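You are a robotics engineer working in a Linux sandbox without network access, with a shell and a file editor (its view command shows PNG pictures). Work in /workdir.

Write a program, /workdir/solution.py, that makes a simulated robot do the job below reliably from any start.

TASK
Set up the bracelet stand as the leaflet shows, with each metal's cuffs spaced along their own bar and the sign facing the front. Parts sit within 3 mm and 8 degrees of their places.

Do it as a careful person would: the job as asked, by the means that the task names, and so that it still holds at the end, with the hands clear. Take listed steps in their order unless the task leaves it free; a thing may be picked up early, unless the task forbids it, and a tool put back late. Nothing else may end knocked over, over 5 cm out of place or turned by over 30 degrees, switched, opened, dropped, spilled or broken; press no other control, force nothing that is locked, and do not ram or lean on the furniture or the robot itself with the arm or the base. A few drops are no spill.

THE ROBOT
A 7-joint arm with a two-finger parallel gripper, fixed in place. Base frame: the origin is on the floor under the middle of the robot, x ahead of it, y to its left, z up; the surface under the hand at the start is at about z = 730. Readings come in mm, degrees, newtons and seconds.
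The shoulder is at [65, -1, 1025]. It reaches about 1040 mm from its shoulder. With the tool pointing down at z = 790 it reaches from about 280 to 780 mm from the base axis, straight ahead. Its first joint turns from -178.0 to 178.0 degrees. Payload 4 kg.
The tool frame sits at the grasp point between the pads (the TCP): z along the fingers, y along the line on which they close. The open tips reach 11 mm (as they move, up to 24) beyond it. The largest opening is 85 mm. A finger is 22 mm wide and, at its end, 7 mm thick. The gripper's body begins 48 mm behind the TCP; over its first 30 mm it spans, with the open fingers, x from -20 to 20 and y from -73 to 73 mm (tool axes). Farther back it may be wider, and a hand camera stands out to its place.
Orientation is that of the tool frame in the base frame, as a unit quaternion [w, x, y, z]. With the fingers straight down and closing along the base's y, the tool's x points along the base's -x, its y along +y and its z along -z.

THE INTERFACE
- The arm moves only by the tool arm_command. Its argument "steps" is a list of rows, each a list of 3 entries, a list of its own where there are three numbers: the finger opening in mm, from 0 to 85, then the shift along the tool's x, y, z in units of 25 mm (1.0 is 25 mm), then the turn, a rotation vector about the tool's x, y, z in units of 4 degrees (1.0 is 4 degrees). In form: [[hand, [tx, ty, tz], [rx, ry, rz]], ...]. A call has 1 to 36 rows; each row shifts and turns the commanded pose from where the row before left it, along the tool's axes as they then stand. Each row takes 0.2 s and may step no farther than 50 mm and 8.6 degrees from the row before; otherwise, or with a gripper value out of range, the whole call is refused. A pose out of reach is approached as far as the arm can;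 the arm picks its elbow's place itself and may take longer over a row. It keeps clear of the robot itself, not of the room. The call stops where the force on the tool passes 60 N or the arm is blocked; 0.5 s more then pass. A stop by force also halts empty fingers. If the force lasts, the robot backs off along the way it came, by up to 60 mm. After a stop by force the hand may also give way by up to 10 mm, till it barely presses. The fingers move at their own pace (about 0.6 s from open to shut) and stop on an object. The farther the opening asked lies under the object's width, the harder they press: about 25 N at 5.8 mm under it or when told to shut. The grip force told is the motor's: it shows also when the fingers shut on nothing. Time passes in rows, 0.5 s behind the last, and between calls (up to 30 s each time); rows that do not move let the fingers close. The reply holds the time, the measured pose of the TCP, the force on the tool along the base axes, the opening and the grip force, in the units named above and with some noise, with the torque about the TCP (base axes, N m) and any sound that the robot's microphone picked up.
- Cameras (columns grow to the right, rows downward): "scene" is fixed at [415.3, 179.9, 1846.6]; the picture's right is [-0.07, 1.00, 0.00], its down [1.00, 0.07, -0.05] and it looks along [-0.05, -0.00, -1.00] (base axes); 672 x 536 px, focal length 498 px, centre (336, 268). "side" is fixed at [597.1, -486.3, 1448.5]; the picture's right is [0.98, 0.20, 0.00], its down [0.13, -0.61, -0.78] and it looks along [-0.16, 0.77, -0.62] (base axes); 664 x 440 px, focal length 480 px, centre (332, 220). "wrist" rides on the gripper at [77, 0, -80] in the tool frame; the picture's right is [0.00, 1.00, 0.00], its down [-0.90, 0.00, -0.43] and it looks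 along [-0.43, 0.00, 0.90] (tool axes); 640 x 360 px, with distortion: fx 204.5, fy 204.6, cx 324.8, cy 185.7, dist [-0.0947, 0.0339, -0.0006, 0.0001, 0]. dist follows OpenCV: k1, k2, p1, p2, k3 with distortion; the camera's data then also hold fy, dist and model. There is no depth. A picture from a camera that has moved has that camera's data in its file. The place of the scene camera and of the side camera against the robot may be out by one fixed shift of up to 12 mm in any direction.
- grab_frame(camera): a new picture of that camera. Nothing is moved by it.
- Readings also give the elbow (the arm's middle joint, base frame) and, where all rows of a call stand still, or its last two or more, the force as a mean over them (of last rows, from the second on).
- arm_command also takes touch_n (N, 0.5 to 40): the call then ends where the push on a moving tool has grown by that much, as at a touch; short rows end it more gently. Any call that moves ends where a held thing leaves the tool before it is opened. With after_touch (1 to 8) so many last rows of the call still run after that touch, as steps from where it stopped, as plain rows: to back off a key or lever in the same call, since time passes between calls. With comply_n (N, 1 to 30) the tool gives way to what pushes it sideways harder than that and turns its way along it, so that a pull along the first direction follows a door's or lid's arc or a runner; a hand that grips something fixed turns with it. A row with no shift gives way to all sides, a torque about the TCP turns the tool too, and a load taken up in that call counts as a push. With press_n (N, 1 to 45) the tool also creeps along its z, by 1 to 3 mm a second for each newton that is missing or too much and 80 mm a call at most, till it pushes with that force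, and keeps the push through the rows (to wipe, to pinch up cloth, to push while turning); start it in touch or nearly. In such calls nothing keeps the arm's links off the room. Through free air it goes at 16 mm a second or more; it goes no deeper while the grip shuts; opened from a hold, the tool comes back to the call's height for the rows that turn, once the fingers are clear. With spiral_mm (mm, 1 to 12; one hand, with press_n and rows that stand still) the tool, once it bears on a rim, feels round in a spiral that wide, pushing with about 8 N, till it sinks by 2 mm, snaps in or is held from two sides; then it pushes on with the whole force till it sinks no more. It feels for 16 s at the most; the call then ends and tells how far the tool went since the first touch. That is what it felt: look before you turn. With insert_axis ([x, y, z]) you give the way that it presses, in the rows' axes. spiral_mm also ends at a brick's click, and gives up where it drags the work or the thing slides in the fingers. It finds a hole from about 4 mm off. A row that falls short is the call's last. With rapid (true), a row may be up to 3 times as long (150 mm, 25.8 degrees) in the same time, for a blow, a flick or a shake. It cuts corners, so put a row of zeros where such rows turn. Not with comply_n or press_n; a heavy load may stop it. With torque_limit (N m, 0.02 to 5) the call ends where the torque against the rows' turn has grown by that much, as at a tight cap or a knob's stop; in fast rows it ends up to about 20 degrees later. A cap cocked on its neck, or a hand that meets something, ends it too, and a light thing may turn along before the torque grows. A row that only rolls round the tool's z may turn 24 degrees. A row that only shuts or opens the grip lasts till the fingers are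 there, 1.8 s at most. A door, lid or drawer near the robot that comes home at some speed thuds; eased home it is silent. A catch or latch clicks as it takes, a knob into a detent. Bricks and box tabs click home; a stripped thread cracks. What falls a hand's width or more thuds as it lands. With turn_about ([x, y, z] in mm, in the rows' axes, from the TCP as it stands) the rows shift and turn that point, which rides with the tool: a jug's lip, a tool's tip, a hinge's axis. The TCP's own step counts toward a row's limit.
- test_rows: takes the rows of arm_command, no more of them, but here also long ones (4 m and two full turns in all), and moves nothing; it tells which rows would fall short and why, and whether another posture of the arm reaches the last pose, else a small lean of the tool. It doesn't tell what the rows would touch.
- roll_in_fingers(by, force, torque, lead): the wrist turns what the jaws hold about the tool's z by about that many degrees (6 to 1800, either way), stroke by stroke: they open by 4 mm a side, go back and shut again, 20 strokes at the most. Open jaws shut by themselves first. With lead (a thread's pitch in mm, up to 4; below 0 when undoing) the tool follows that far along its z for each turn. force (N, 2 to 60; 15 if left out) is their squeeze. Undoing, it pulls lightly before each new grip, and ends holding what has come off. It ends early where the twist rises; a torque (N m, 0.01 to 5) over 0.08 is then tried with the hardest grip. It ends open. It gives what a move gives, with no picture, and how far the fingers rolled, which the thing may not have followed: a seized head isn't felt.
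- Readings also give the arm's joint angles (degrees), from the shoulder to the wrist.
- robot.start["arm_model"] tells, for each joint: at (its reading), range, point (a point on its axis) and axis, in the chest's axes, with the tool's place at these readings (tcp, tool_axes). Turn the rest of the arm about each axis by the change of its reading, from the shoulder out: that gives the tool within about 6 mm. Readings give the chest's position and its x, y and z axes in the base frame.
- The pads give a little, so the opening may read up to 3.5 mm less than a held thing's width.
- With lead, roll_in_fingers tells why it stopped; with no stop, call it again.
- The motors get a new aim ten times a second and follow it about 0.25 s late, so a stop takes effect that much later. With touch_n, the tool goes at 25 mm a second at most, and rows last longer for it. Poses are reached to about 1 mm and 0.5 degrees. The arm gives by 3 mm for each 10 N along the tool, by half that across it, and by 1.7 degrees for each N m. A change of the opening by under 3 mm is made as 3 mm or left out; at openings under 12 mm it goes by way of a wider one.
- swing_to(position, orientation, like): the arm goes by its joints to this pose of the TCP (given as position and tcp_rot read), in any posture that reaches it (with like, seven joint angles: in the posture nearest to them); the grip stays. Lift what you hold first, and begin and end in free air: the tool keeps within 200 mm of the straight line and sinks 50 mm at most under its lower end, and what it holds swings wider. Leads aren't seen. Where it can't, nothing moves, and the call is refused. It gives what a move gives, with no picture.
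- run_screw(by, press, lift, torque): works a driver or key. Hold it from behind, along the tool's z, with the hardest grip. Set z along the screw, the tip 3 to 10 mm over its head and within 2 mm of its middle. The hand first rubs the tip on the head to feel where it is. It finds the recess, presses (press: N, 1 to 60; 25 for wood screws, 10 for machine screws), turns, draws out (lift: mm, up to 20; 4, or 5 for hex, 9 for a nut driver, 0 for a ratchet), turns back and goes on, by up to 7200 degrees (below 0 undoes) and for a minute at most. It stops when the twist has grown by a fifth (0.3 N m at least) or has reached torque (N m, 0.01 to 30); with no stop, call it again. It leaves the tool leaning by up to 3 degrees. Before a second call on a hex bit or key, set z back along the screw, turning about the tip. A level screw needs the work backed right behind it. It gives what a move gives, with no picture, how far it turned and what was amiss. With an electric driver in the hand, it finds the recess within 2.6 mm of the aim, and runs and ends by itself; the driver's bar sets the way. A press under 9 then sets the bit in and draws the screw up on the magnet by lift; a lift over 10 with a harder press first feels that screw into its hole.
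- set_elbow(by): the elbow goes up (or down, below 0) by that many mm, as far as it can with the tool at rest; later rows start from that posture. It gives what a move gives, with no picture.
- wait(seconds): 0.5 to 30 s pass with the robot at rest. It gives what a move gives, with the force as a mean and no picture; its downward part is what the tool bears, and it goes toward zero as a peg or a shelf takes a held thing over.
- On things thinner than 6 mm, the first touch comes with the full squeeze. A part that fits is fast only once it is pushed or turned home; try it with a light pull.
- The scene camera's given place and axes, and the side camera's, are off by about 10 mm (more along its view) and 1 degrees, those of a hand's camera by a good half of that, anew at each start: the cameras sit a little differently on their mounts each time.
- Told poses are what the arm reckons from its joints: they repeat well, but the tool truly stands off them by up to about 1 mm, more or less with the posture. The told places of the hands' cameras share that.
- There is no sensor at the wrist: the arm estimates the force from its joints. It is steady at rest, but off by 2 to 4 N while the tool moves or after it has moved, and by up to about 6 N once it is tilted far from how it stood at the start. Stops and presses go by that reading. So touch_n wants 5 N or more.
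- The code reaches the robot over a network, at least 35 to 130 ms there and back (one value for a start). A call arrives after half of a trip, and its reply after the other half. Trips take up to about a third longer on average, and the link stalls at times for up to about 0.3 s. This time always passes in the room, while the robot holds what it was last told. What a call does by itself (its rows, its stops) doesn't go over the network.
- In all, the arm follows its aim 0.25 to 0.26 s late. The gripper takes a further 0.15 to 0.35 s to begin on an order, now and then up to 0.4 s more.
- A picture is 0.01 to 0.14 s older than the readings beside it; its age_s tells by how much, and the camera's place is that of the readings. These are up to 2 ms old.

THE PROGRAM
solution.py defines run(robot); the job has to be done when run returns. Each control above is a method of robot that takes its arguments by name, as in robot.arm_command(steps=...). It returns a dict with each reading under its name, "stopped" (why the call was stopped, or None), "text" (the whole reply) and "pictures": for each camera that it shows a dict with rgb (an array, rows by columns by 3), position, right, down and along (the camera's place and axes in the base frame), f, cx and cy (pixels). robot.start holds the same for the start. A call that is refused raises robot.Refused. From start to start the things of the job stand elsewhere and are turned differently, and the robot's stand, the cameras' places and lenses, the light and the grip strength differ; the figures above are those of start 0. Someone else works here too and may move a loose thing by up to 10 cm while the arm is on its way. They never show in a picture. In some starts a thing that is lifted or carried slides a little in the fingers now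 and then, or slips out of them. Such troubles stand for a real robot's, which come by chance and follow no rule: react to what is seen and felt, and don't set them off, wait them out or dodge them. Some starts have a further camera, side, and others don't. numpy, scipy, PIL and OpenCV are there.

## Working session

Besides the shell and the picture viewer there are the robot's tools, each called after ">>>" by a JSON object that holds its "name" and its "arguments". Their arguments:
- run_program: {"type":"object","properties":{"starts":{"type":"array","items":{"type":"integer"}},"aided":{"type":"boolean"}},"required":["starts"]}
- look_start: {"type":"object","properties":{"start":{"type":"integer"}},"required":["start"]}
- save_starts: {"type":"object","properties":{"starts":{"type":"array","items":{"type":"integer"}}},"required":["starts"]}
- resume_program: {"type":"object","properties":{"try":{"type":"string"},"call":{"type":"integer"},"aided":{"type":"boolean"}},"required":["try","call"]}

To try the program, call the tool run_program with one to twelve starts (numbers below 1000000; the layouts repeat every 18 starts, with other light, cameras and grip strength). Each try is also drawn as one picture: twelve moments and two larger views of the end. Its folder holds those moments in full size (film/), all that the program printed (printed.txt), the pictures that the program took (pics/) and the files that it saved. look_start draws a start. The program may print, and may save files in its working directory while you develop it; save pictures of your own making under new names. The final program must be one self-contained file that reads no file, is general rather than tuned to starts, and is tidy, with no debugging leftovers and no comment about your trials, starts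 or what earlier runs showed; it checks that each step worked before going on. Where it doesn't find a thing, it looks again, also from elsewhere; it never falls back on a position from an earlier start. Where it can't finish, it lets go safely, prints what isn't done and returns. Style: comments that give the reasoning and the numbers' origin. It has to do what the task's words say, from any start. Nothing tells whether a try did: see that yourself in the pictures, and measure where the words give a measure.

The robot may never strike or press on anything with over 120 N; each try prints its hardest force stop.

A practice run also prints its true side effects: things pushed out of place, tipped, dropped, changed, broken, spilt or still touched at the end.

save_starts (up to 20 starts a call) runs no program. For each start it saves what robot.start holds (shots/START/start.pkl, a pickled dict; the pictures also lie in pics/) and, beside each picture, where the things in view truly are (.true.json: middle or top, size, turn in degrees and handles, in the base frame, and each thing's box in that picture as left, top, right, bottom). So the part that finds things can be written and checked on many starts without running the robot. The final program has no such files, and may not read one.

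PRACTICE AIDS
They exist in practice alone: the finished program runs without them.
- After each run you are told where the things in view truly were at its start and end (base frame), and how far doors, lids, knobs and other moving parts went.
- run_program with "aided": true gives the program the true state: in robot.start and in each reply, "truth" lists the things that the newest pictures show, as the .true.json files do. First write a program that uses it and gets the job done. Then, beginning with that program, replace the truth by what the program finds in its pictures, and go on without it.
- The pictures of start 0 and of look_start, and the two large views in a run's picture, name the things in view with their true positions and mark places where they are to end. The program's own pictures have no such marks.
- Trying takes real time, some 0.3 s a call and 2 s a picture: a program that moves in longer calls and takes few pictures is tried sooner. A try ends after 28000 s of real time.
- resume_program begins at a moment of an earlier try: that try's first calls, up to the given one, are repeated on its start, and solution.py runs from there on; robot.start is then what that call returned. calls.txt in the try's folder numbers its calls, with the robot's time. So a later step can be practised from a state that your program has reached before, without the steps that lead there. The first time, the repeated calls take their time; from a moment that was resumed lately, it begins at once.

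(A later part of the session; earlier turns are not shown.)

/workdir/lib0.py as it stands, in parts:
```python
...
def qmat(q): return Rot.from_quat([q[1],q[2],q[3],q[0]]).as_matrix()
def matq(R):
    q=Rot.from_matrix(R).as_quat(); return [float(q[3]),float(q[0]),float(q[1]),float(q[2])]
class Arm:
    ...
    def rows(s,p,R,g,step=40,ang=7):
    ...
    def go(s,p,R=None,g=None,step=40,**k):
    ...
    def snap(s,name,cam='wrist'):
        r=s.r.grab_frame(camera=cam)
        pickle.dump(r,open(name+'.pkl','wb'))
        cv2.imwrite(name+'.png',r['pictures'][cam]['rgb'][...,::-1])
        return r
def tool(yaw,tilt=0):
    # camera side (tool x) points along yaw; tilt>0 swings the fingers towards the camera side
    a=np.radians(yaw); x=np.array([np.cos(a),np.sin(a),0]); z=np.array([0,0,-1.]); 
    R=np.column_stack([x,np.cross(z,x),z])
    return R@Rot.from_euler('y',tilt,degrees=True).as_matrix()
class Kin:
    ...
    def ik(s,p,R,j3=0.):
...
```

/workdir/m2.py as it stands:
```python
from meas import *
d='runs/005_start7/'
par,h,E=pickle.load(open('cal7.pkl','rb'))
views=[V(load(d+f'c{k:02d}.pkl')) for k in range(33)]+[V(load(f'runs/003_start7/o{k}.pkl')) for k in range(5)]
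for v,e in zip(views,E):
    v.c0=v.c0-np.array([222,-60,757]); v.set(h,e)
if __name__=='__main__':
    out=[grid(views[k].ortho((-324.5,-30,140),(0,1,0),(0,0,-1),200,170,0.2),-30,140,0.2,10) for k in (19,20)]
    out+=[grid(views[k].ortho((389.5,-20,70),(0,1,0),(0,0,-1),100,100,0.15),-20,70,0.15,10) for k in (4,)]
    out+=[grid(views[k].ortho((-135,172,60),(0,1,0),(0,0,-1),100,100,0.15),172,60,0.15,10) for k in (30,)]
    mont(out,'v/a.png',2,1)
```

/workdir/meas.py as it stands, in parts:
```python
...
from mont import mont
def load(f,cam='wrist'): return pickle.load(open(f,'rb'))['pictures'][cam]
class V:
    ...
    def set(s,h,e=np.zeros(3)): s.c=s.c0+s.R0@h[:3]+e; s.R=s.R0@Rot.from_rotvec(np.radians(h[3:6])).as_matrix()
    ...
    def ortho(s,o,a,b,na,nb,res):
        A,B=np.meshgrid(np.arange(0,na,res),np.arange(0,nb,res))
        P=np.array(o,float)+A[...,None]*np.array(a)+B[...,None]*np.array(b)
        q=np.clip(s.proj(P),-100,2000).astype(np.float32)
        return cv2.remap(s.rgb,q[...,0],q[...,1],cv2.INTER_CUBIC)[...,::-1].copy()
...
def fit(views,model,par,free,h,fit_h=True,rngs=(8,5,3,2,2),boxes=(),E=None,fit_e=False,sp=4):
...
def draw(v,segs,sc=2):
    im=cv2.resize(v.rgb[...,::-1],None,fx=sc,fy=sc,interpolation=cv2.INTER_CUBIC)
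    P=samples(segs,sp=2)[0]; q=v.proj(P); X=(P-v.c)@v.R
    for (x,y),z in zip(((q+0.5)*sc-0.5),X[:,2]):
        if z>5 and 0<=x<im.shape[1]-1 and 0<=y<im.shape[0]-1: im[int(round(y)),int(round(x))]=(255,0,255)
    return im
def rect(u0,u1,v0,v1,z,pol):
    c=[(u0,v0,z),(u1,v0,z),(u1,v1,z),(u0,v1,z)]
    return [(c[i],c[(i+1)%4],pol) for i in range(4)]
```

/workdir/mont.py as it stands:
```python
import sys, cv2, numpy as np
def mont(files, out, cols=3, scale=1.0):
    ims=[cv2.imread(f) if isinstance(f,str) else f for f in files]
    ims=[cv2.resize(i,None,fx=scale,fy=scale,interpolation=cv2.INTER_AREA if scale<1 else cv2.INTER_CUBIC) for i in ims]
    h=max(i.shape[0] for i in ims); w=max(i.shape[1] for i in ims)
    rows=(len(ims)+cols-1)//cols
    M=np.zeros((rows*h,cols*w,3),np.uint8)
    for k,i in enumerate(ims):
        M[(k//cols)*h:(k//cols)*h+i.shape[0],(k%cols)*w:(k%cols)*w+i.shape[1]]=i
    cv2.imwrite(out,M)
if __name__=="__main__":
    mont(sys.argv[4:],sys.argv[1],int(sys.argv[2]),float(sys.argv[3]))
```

View /workdir/v/a.png

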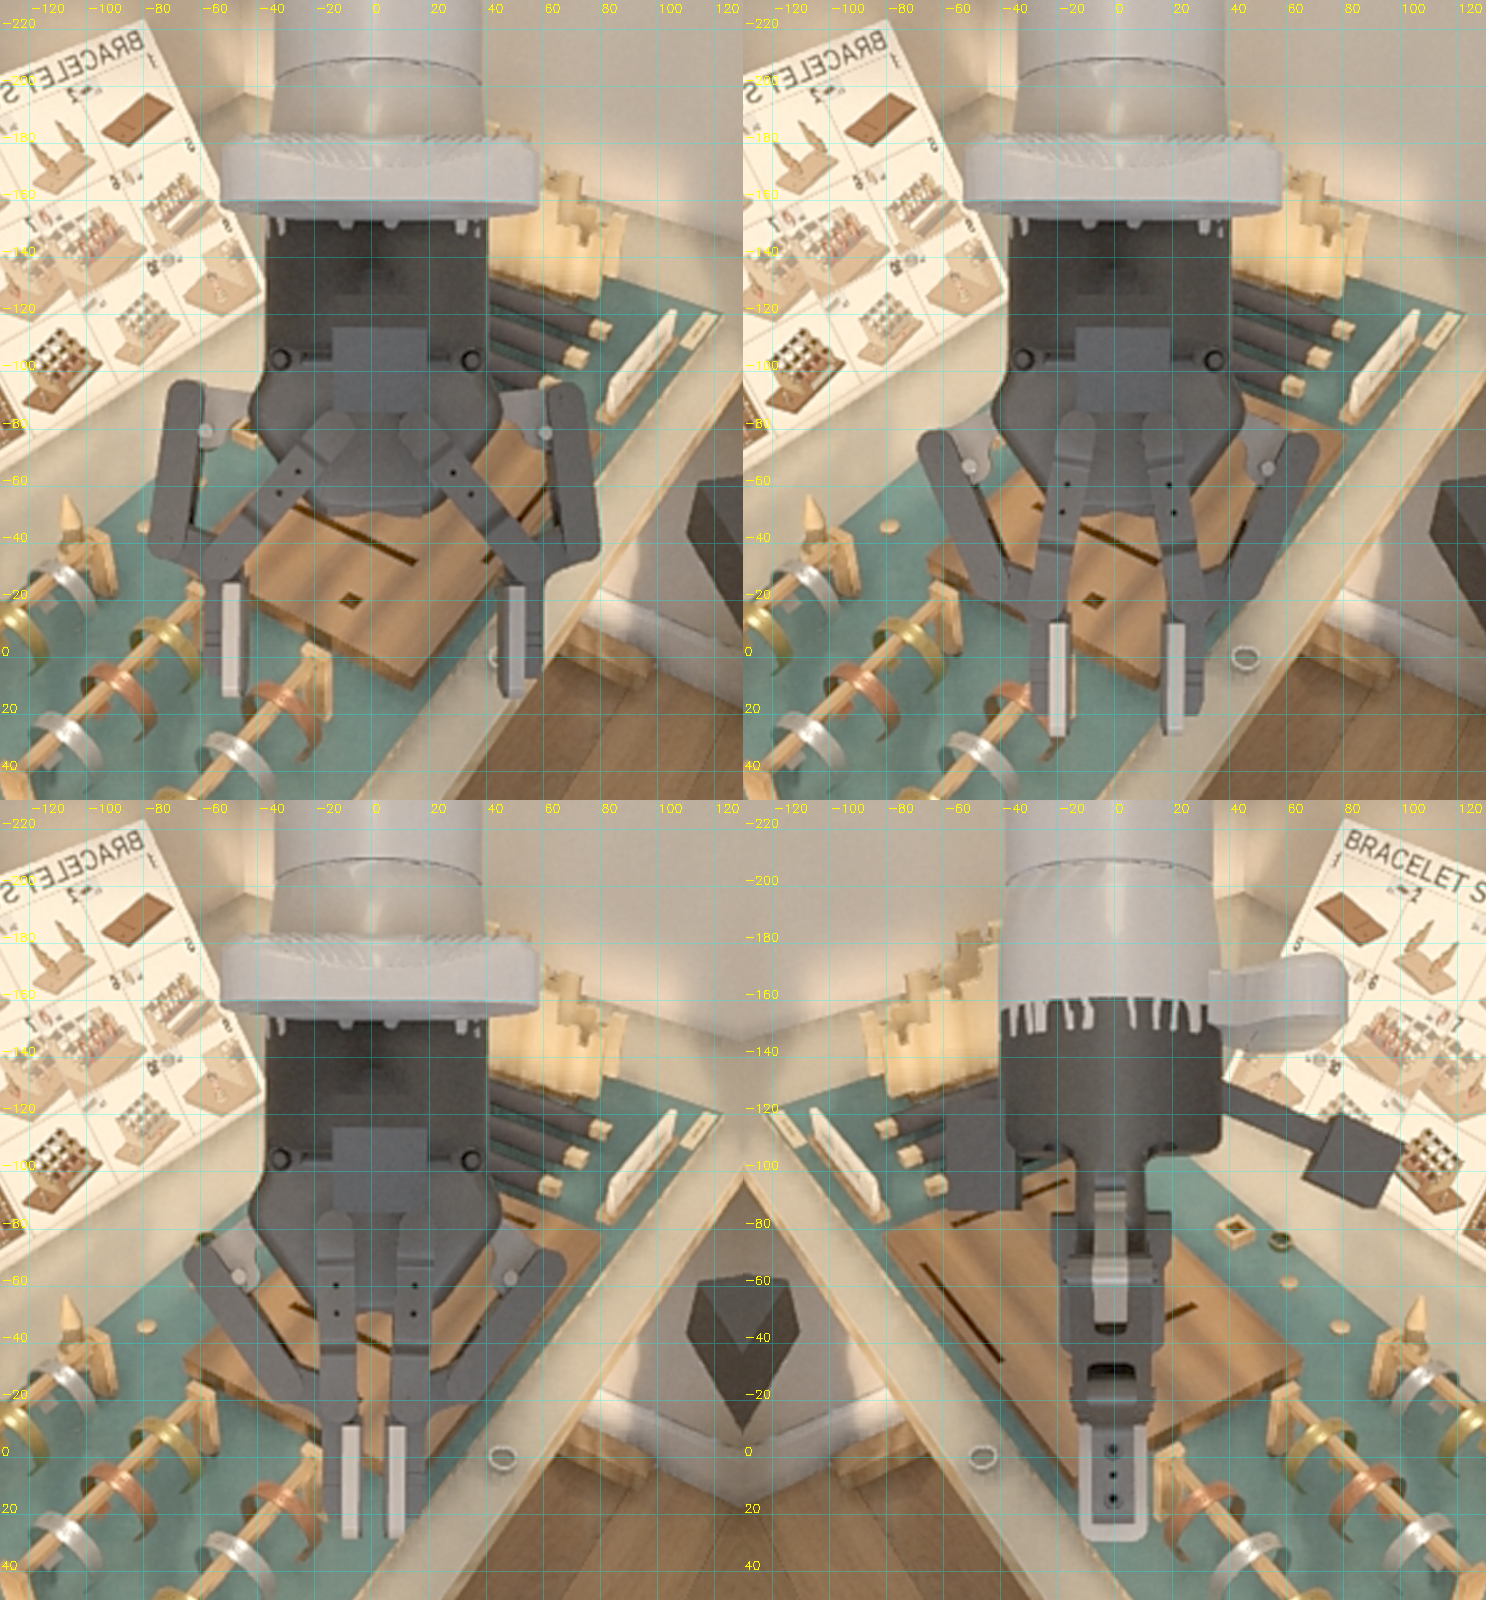

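View /workdir/v/b.png

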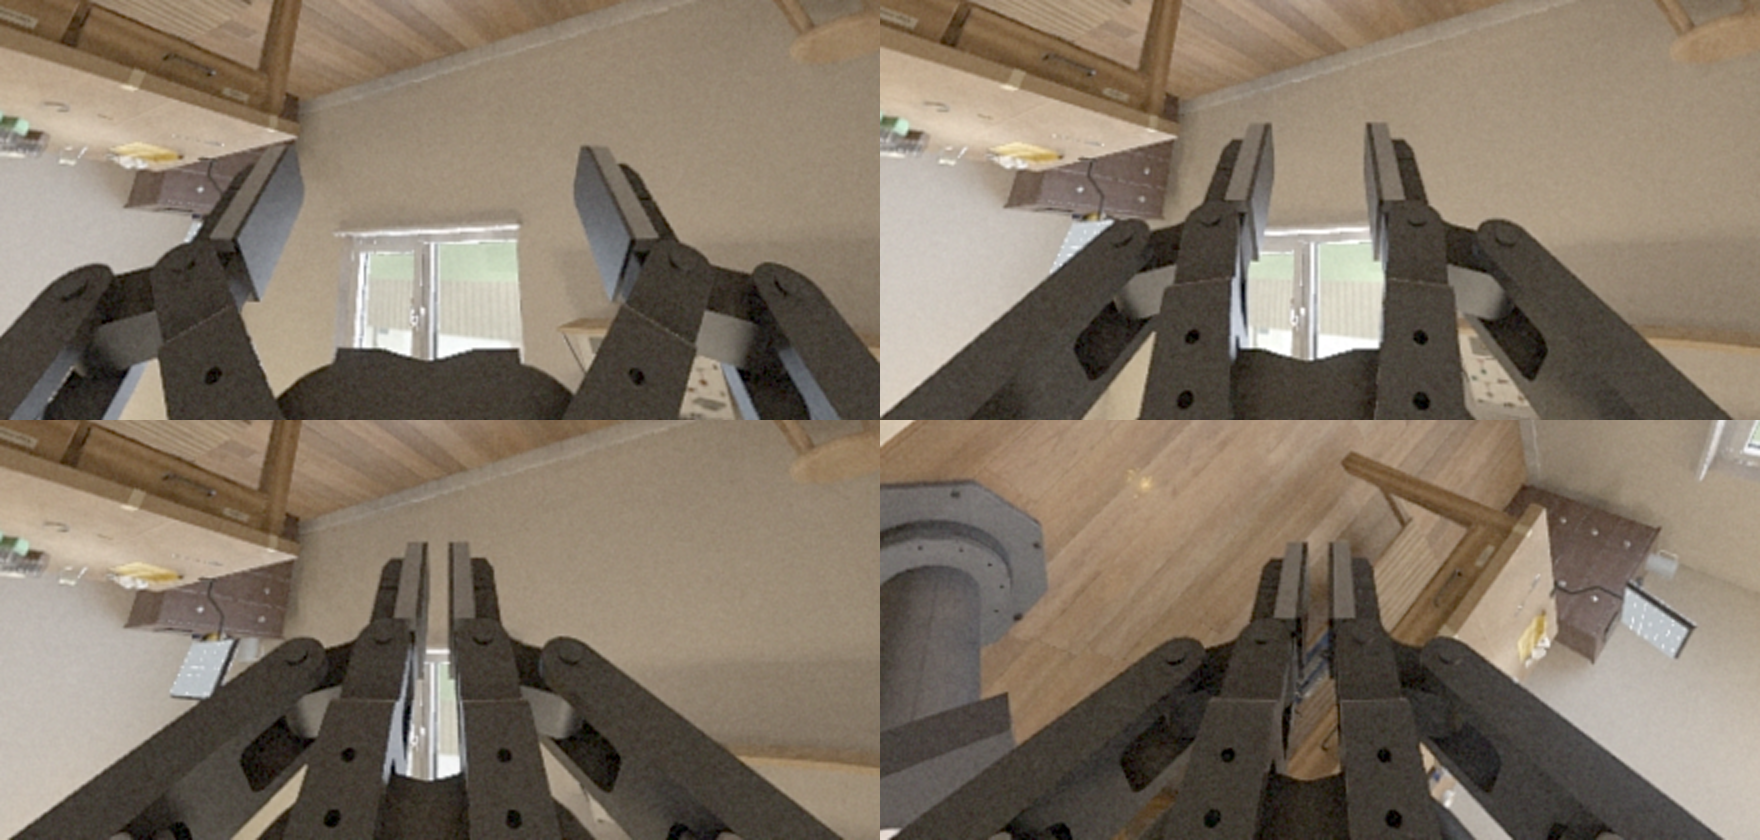

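```bash
cd /workdir; cat > m4.py <<'E'
from meas import *
import json
def frame(i):
    T={}
    for c in ['scene','side','wrist']:
        for t in json.load(open(f'shots/{i}/pics/000_{c}.true.json'))['things']: T[(t['name'],tuple(t['centre']))]=t
    T=list(T.values())
    o=np.mean([t['centre'] for t in T if t['name']=='velvet bar'],0); yaw=[t['yaw'] for t in T if t['name']=='stepped side'][0]
    a=np.radians(yaw); M=np.array([[np.cos(a),-np.sin(a)],[np.sin(a),np.cos(a)]])
    return o[:2]+M@[222,-60],yaw,T,M
if __name__=='__main__':
  out=[];out2=[];out3=[]
  for i in range(18):
    o,yaw,T,M=frame(i); s=pickle.load(open(f'shots/{i}/start.pkl','rb'))['pictures']
    p=[t for t in T if t['name']=='ring post'][0]
    print(i,o.round(),yaw,'post',(M.T@(p['centre'][:2]-o)).round(),p['centre'][2],p['yaw']-yaw,[t['yaw']-yaw for t in T if t['name']=='shop sign'])
    v=V(s['side'],o,yaw); v.c0[2]-=757; v.set(np.zeros(6))
    out.append(v.ortho((-170,272+0.49*210,-15+0.87*210),(1,0,0),(0,-0.49,-0.87),450,240,1.1))
    out3.append(v.ortho((-330,-105,45),(1,0,0),(0,0,-1),190,80,0.6))
    v=V(s['scene'],o,yaw); v.c0[2]-=757; v.set(np.zeros(6))
    im=v.ortho((-450,300,-18),(1,0,0),(0,-1,0),1050,520,1.6); cv2.putText(im,str(i),(5,20),0,0.7,(0,0,255),2); out2.append(im)
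  a=len(out)
  mont(out,'v/a1.png',5,1); mont(out3,'v/a2.png',6,1); mont(['v/a1.png'],'v/a.png',1,1)
  A,B=cv2.imread('v/a1.png'),cv2.imread('v/a2.png'); B=cv2.resize(B,(A.shape[1],B.shape[0])); cv2.imwrite('v/a.png',np.vstack([A,B]))
  mont(out2,'v/b.png',3,1)
E
python3 m4.py
```

```text
0 [399. 268.] -45.0 post [236. 167.] 776.0 124.0 [0.0]
1 [470. 268.] -45.0 post [  18. -151.] 767.0 -59.0 [0.0]
2 [399. 268.] -45.0 post [214. 160.] 776.0 25.0 [0.0]
3 [470. 338.] -45.0 post [ 12. 162.] 776.0 107.0 [0.0]
4 [399. 338.] -45.0 post [ 177. -152.] 767.0 -41.0 [0.0]
5 [ 421. -193.] -90.0 post [-16. 169.] 776.0 76.0 [0.0]
6 [371. -93.] -90.0 post [236. 161.] 776.0 145.0 [0.0]
7 [421. -43.] -90.0 post [-135.  222.] 767.0 49.0 [0.0]
8 [470. 197.] -45.0 post [251. -23.] 776.0 93.0 [0.0]
9 [435. 303.] -45.0 post [-129.  235.] 767.0 65.0 [0.0]
10 [421. -93.] -90.0 post [198. 209.] 767.0 72.0 [0.0]
11 [ 371. -193.] -90.0 post [-196.  218.] 767.0 192.0 [0.0]
12 [371. -93.] -90.0 post [-53. 175.] 776.0 -67.0 [0.0]
13 [421.   7.] -90.0 post [ 80. 164.] 776.0 171.0 [0.0]
14 [328. 338.] -45.0 post [216. 226.] 767.0 185.0 [0.0]
15 [371. -93.] -90.0 post [ 62. 201.] 767.0 -33.0 [0.0]
16 [421. -93.] -90.0 post [ 119. -151.] 767.0 -43.0 [0.0]
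17 [421. -93.] -90.0 post [156. 142.] 776.0 -41.0 [0.0]
```

View /workdir/v/a.png

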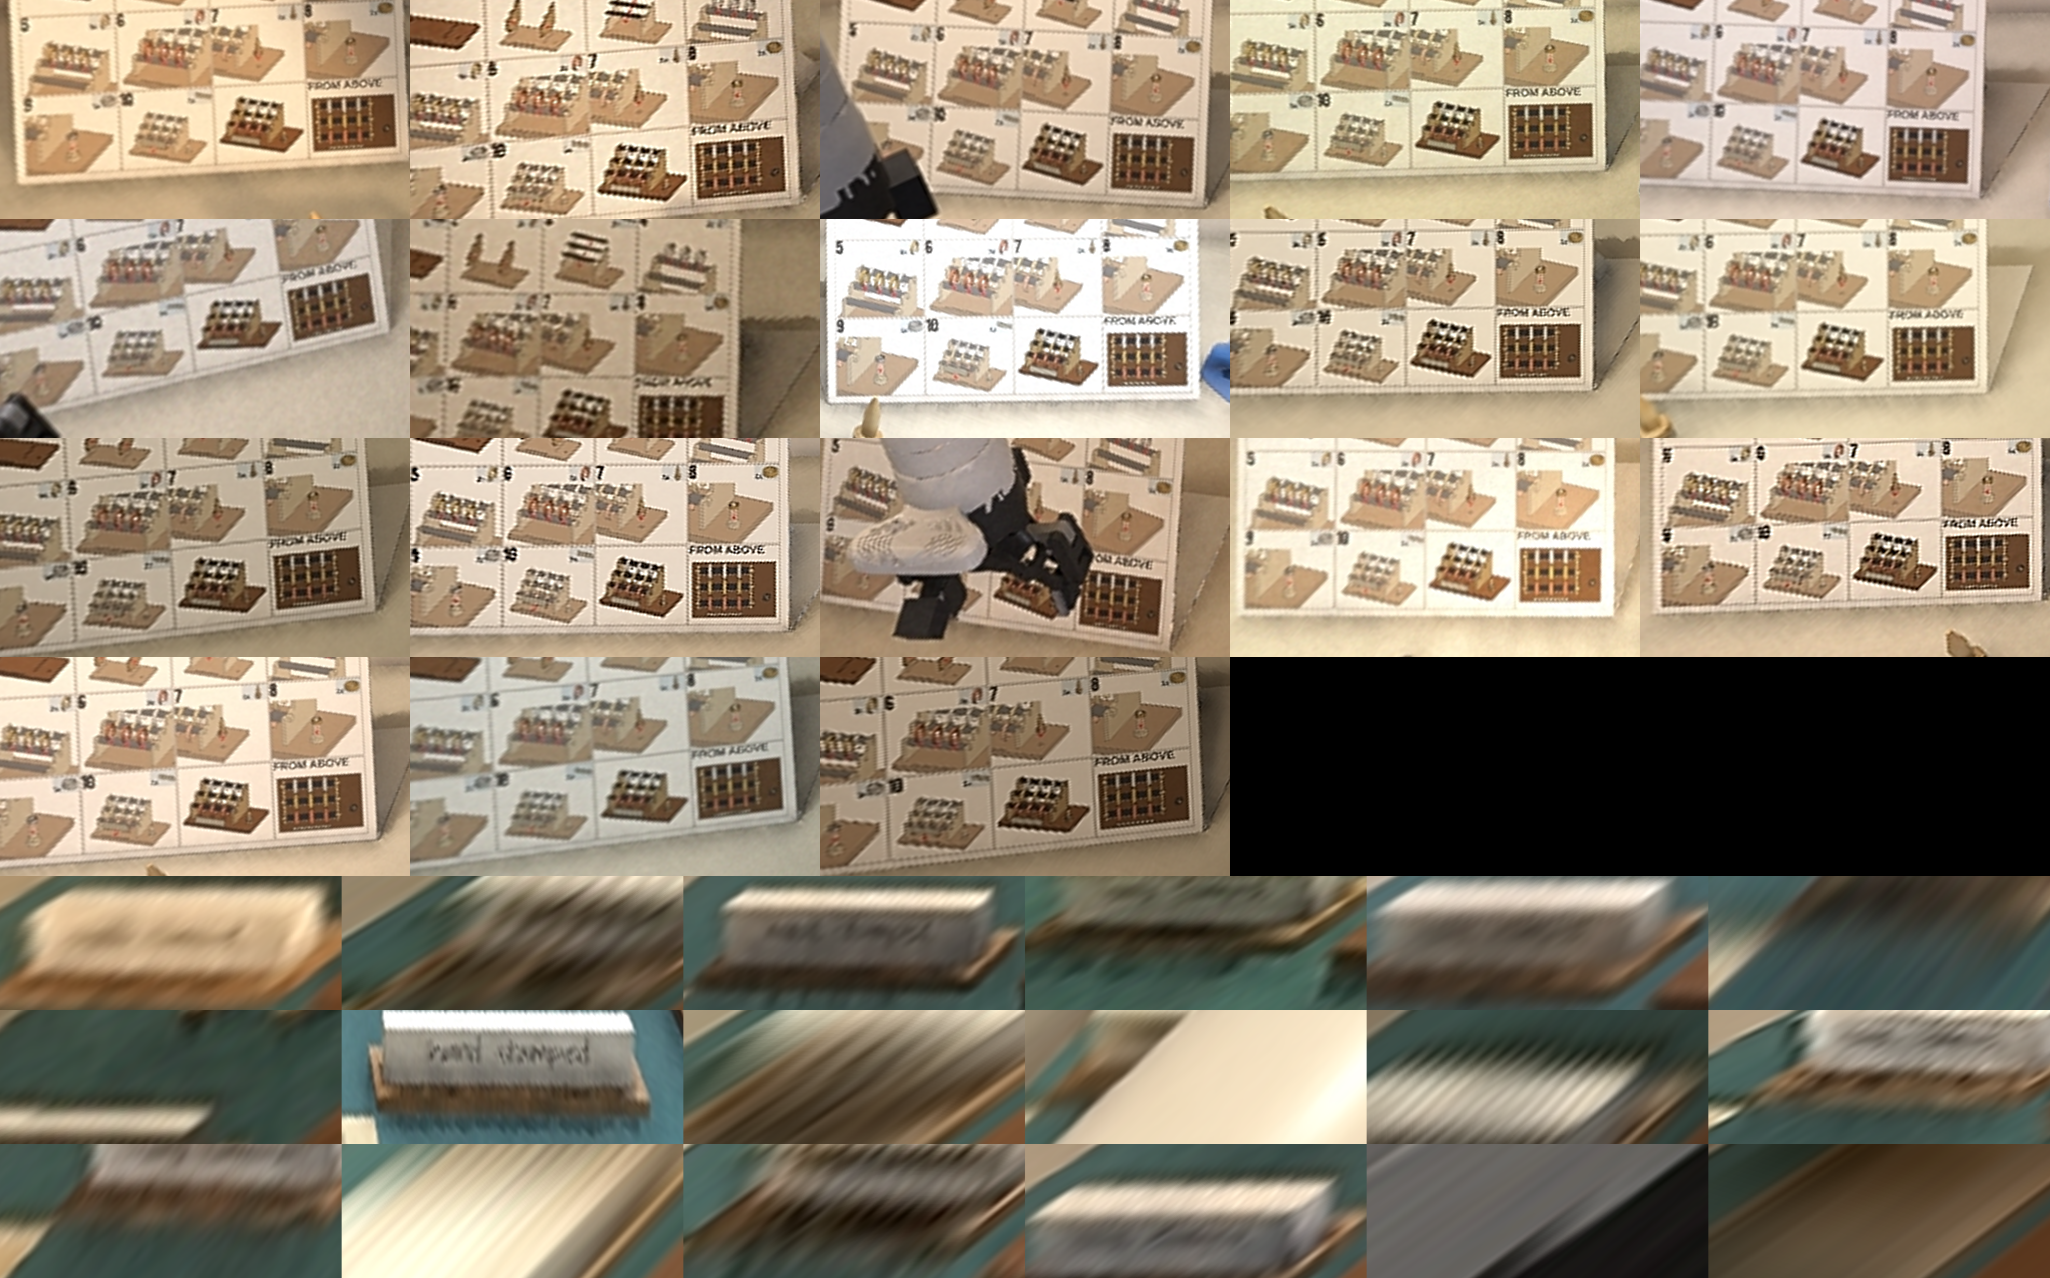

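View /workdir/v/b.png

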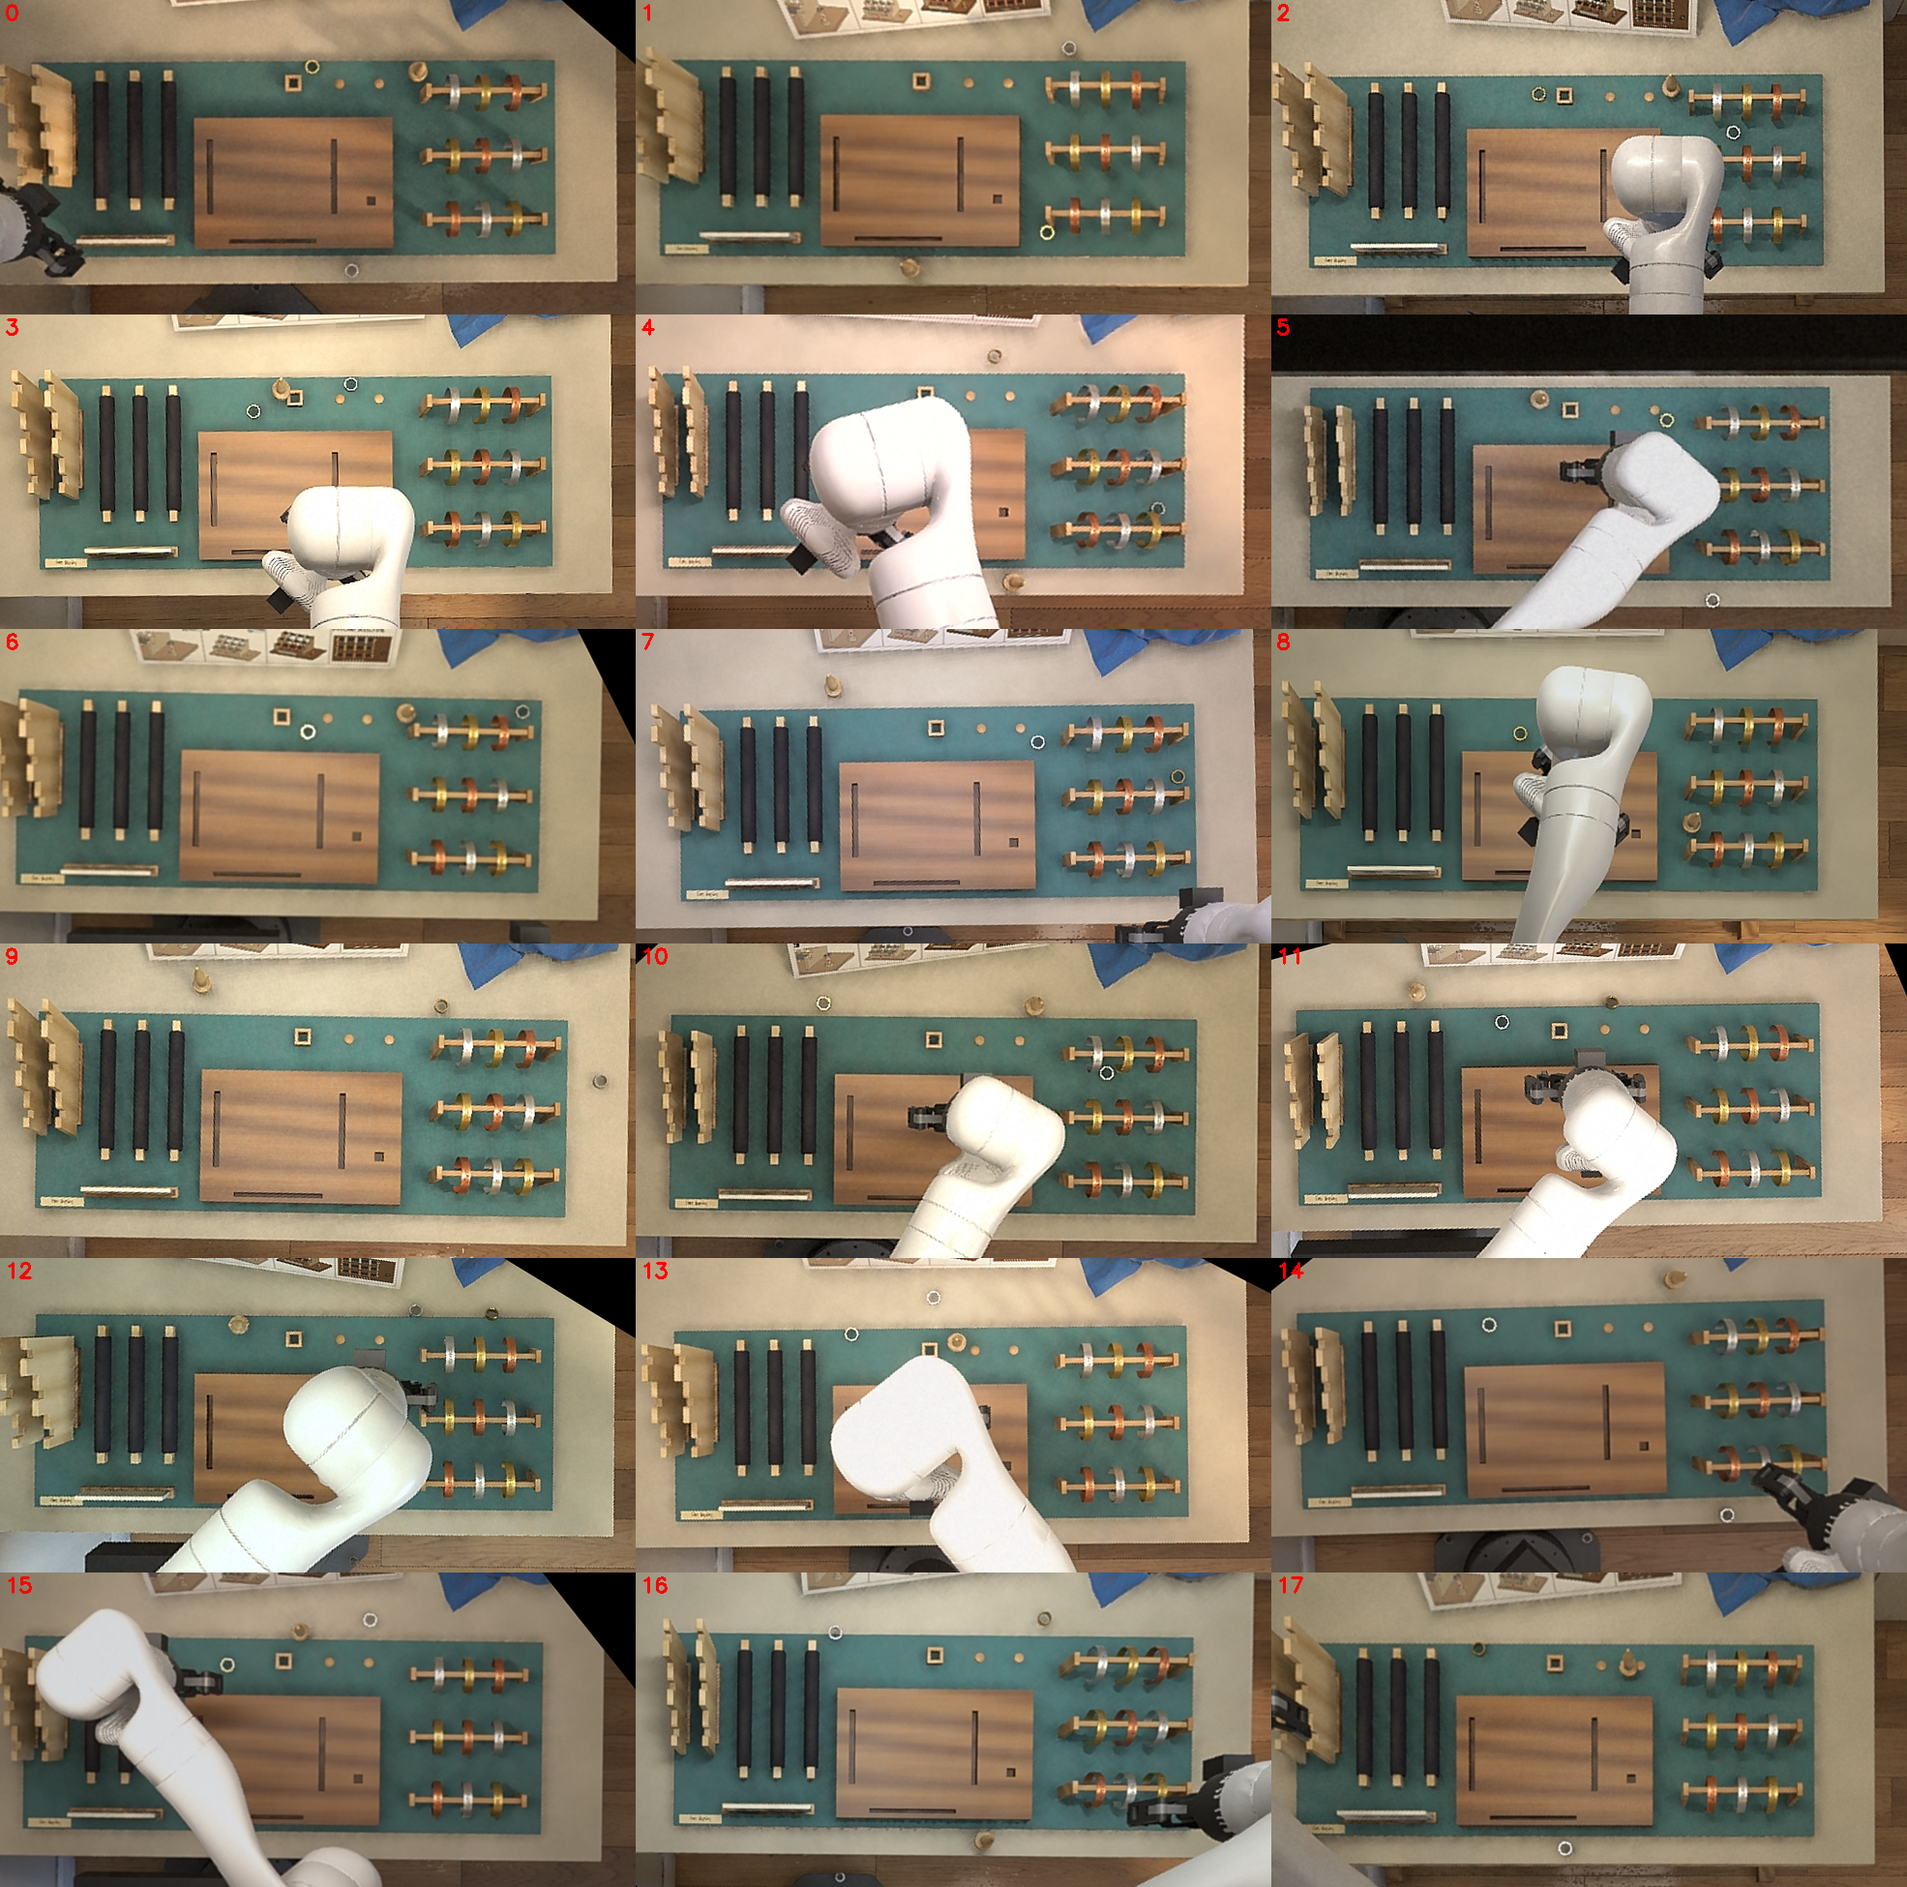

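```bash
cd /workdir; cat > m5.py <<'E'
from m2 import *
def circ(c,r,pol,n=16,ax=2,a0=0,a1=360):
    t=np.radians(np.linspace(a0,a1,n+1)); r=r/ (1-(np.radians((a1-a0)/n)/2)**2/2*0.85)
    P=np.c_[r*np.cos(t),r*np.sin(t),0*t] if ax==2 else np.c_[0*t,r*np.sin(t),r*np.cos(t)]
    return [(P[i]+c,P[i+1]+c,pol) for i in range(n)]
def F(ids,model,par,rngs=(6,4,2,1.5),**k):
    p,_,_=fit([views[i] for i in ids],model,par,list(par),h,False,rngs,E=E[list(ids)],**k); return p
import io,contextlib
def Q(name,*a,**k):
    with contextlib.redirect_stdout(io.StringIO()): p=F(*a,**k)
    print(name,{k:round(float(x),2) for k,x in p.items()}); return p
S=[]
def racks(p):
    s=[]
    for v in (-70,30,130):
        v=v+p['v']
        for u in (p['a'],p['b']): s+=rect(u-p['t']/2,u+p['t']/2,v-p['w']/2,v+p['w']/2,p['z'],1)
        s+=[x for x in rect(p['a']+5,p['b']-5,v-p['r']/2,v+p['r']/2,p['zr'],1)[::2]]
    return s
S+=racks(Q('racks',(0,1,2,3,4,5,37,36,32),racks,dict(a=251,b=419,t=8,w=20,z=48,r=7,zr=44,v=0)))
def cuffs(p):
    s=[]
    for v in (-70,30,130):
        for u in (287,335,383):
            for d in (-1,1): s+=circ(np.array([u+p['u']+d*p['w']/2,v+p['v'],p['z']]),p['r'],0,10,0,-80,80)
    return s
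S+=cuffs(Q('cuffs',(0,1,2,3,4,5,33),cuffs,dict(u=0,v=0,w=13,z=17,r=29),rngs=(3,2,1.5)))
def ends(p):
    s=[]
    for u in (-277,-222,-167):
        for a,b in ((60-p['l'],60-p['m']),(60+p['m'],60+p['l'])): s+=rect(u+p['u']-p['w']/2,u+p['u']+p['w']/2,a+p['v'],b+p['v'],p['z'],1)
    return s
S+=ends(Q('bar ends',(18,21,22,23,24,25,26,27,28,36,37),ends,dict(u=0,v=0,l=112,m=94,w=12,z=0)))
def sock(p): return rect(p['u']-p['a']/2,p['u']+p['a']/2,p['v']-p['a']/2,p['v']+p['a']/2,p['z'],1)+rect(p['u']-p['b']/2,p['u']+p['b']/2,p['v']-p['b']/2,p['v']+p['b']/2,p['z'],-1)
S+=sock(Q('socket',(6,7,8,9,14,15,31,34,35,36),sock,dict(u=35,v=157,a=26,b=16,z=-6)))
def discs(p): return sum([circ(np.array([u,p['v'],p['z']]),p['r'],1,8) for u in (p['a'],p['b'])],[])
S+=discs(Q('discs',(6,5,8,9,14,15,31,32,34,35),discs,dict(a=110,b=175,v=155,z=-14,r=7.5)))
def ring(p): c=np.array([p['u'],p['v'],p['z']]); return circ(c,p['R'],1,10)+circ(c,p['r'],-1,10)
S+=ring(Q('ring',(5,6,9,32,34,33,2),ring,dict(u=205,v=133,z=-10,R=11,r=9.5),rngs=(6,4,2,1.5)))
S+=ring(Q('ring',(0,2,3,4,33),ring,dict(u=420,v=58,z=-10,R=11,r=9.5),rngs=(8,6,4,2,1.5)))
def sg(p): return rect(p['u']-p['l']/2,p['u']+p['l']/2,p['v']-p['w']/2,p['v']+p['w']/2,p['z'],1)
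S+=sg(Q('sign',(18,21,24,25,26,27,36,37),sg,dict(u=-237,v=-102,l=140,w=6,z=24)))
S+=sg(Q('sign holder',(18,21,24,25,26,27,36,37),sg,dict(u=-237,v=-102,l=153,w=18,z=-7)))
def tops(p):
    s=[]
    for u in (-377,-329):
        for k in range(3):
            for a,b in (((-23,-31,-31)[k],-p['n']),(p['n'],(31,31,23)[k])): s+=rect(u+p['u']-p['w']/2,u+p['u']+p['w']/2,8+62*k+a+p['v'],8+62*k+b+p['v'],p['z']+30*k,1)
    return s
S+=tops(Q('side',(25,26,27,37),tops,dict(u=0,v=0,w=9,n=9.5,z=65.5),rngs=(3,2,1.5)))
mont([draw(views[k],S,1.5) for k in (2,4,21,25,31,32)],'v/a.png',2,1)
E
python3 m5.py
```

```text
racks {'a': 245.9, 'b': 423.73, 't': 7.55, 'w': 19.6, 'z': 47.96, 'r': 7.9, 'zr': 43.66, 'v': -0.31}
cuffs {'u': -0.22, 'v': -0.05, 'w': 12.97, 'z': 18.39, 'r': 28.07}
bar ends {'u': 0.07, 'v': -0.03, 'l': 111.88, 'm': 94.63, 'w': 12.16, 'z': 0.09}
socket {'u': 34.94, 'v': 151.98, 'a': 25.39, 'b': 15.09, 'z': -6.01}
discs {'a': 109.97, 'b': 174.96, 'v': 151.98, 'z': -14.56, 'r': 7.29}
ring {'u': 202.85, 'v': 126.95, 'z': -9.83, 'R': 11.14, 'r': 8.42}
ring {'u': 415.73, 'v': 57.09, 'z': -9.9, 'R': 11.58, 'r': 8.89}
sign {'u': -236.76, 'v': -101.59, 'l': 140.51, 'w': 6.56, 'z': 24.06}
sign holder {'u': -237.07, 'v': -102.84, 'l': 152.78, 'w': 18.28, 'z': -9.14}
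side {'u': 0.57, 'v': 0.01, 'w': 9.1, 'n': 8.63, 'z': 66.26}
```

View /workdir/v/a.png

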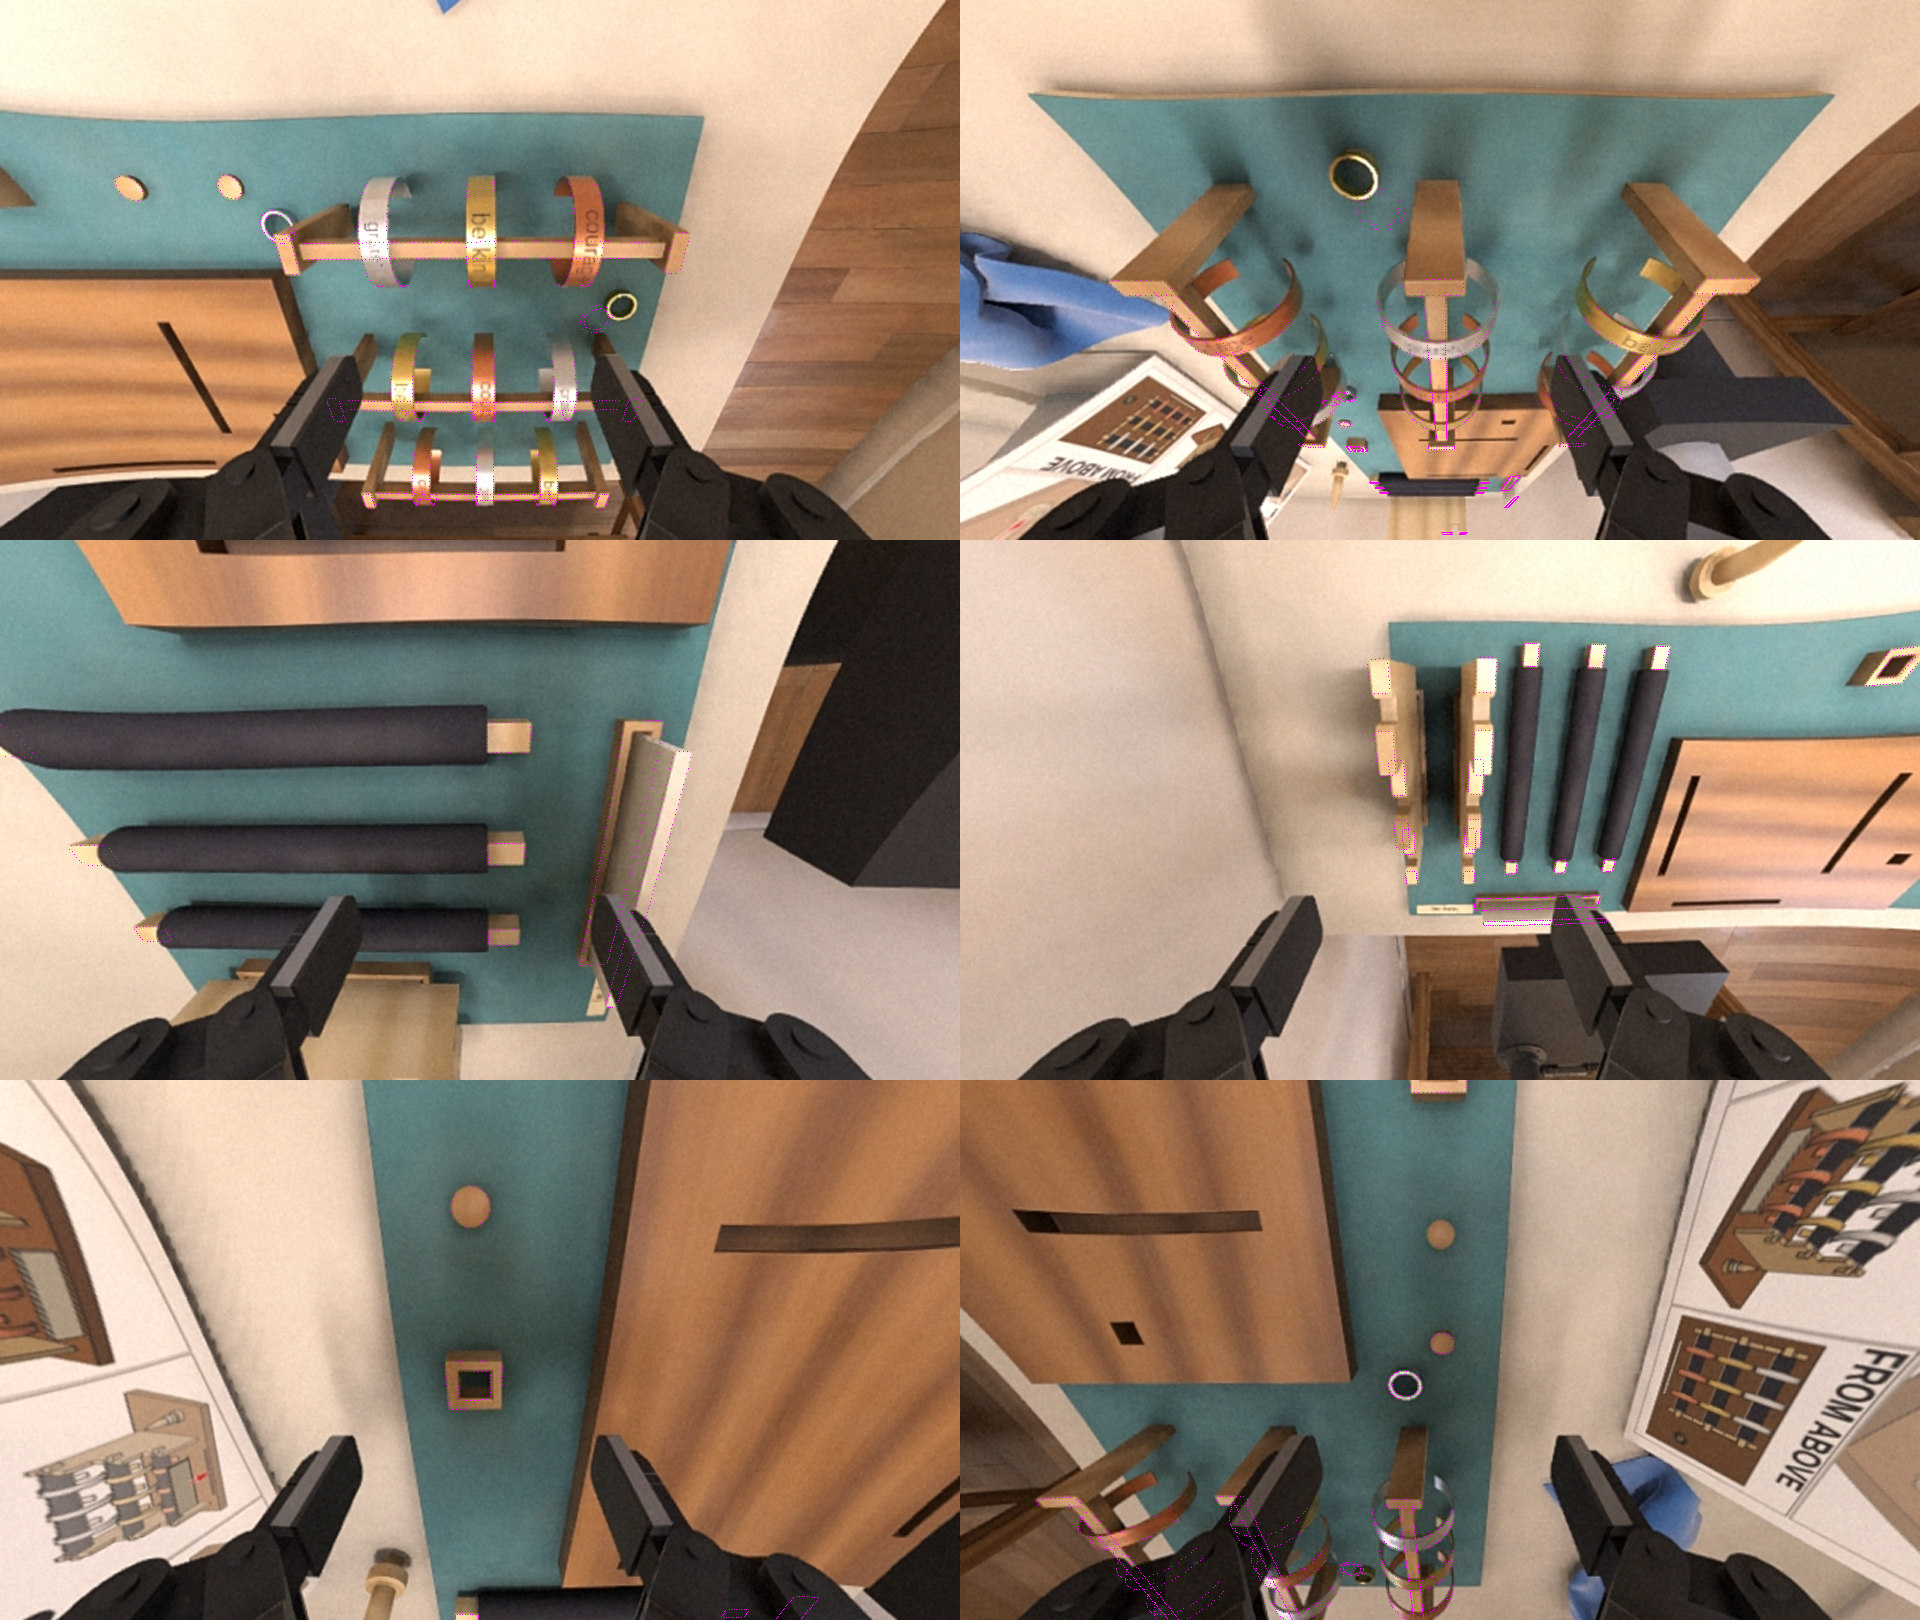

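```bash
cd /workdir; cat > exp4.py <<'E'
import time
def run(robot):
    A=Arm(robot); K=Kin(robot.start)
    def W(u,v,z): return np.array([421+v,-43-u,757+z])
    def swing(p,R):
        q=K.ik(p,R)
        r=robot.swing_to(position=p.tolist(),orientation=matq(R),like=q.tolist())
        A.p,A.R=np.array(r['position']),qmat(r['tcp_rot'])
    R=tool(0)
    swing(W(0,0,250),R); A.go(W(0,0,100))
    def raw(rows,**k):
        t=time.time(); r=robot.arm_command(steps=rows,**k); p=np.array(r['position']); Rm=qmat(r['tcp_rot'])
        print('raw',len(rows),np.round(rows[0][1],3),np.round(rows[0][2],3),k,'moved',np.round(A.R.T@(p-A.p),2),np.round(np.degrees(Rot.from_matrix(A.R.T@Rm).as_rotvec()),2),r['ft_force'],r['moment'],r['stopped'],r['gripper_width'],r['gripper_force'],r['clock'],round(time.time()-t,2))
        A.p,A.R=p,Rm; return r
    Z=[0,0,0]
    for i in range(3): raw([[85,Z,Z]])
    for ax in range(3):
        for d in (0.3,0.3,-0.3,-0.3,1,-1):
            e=[0,0,0]; e[ax]=d/25; raw([[85,e,Z]])
    for ax in (0,2):
        for d in (0.2,0.2,-0.2,-0.2):
            e=[0,0,0]; e[ax]=d/4; raw([[85,Z,e]])
    for i in range(4): A.go(W(50,20,60),R)
    r=raw([[0,Z,Z]]); print(r['text'])
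    A.go(W(50,20,35),R,g=0)
    r=raw([[0,[0,0,1/25],Z]]*20,touch_n=5); print(r['text'])
    raw([[0,Z,Z]]*3)
    A.go(W(50,20,35),R,g=0)
    r=raw([[0,[0,0,5/25],Z]]*4,touch_n=6); print(r['text'])
    raw([[0,Z,Z]]*3)
    A.go(W(0,0,200),R,g=24,step=25)
    A.go(W(-329,82,200),R,step=25);A.go(W(-329,82,200),R);A.go(W(-329,82,135),R); A.go(W(-329,82,135),R); A.snap('a')
    A.go(W(-329,82,91.5),R,step=10); A.go(W(-329,82,91.5),R)
    r=raw([[0,Z,Z]]); A.g=0; A.snap('b')
    A.go(W(-329,82,140),R,step=10); A.snap('c')
    A.go(W(100,12,140),R,step=25); A.go(W(100,12,115),R,step=10); A.go(W(100,12,115),R);A.go(W(100,12,115),R); A.snap('d')
    r=raw([[0,[0,0,1/25],Z]]*25,touch_n=6); print(r['text'])
    r=raw([[0,Z,Z]]*4,press_n=10,spiral_mm=3); print(r['text']); A.snap('e')
    r=raw([[24,Z,Z]]); A.g=24
    A.go(W(100,12,200),R,step=15)
E
cat lib0.py exp4.py > solution.py
```

```text
(no output)
```

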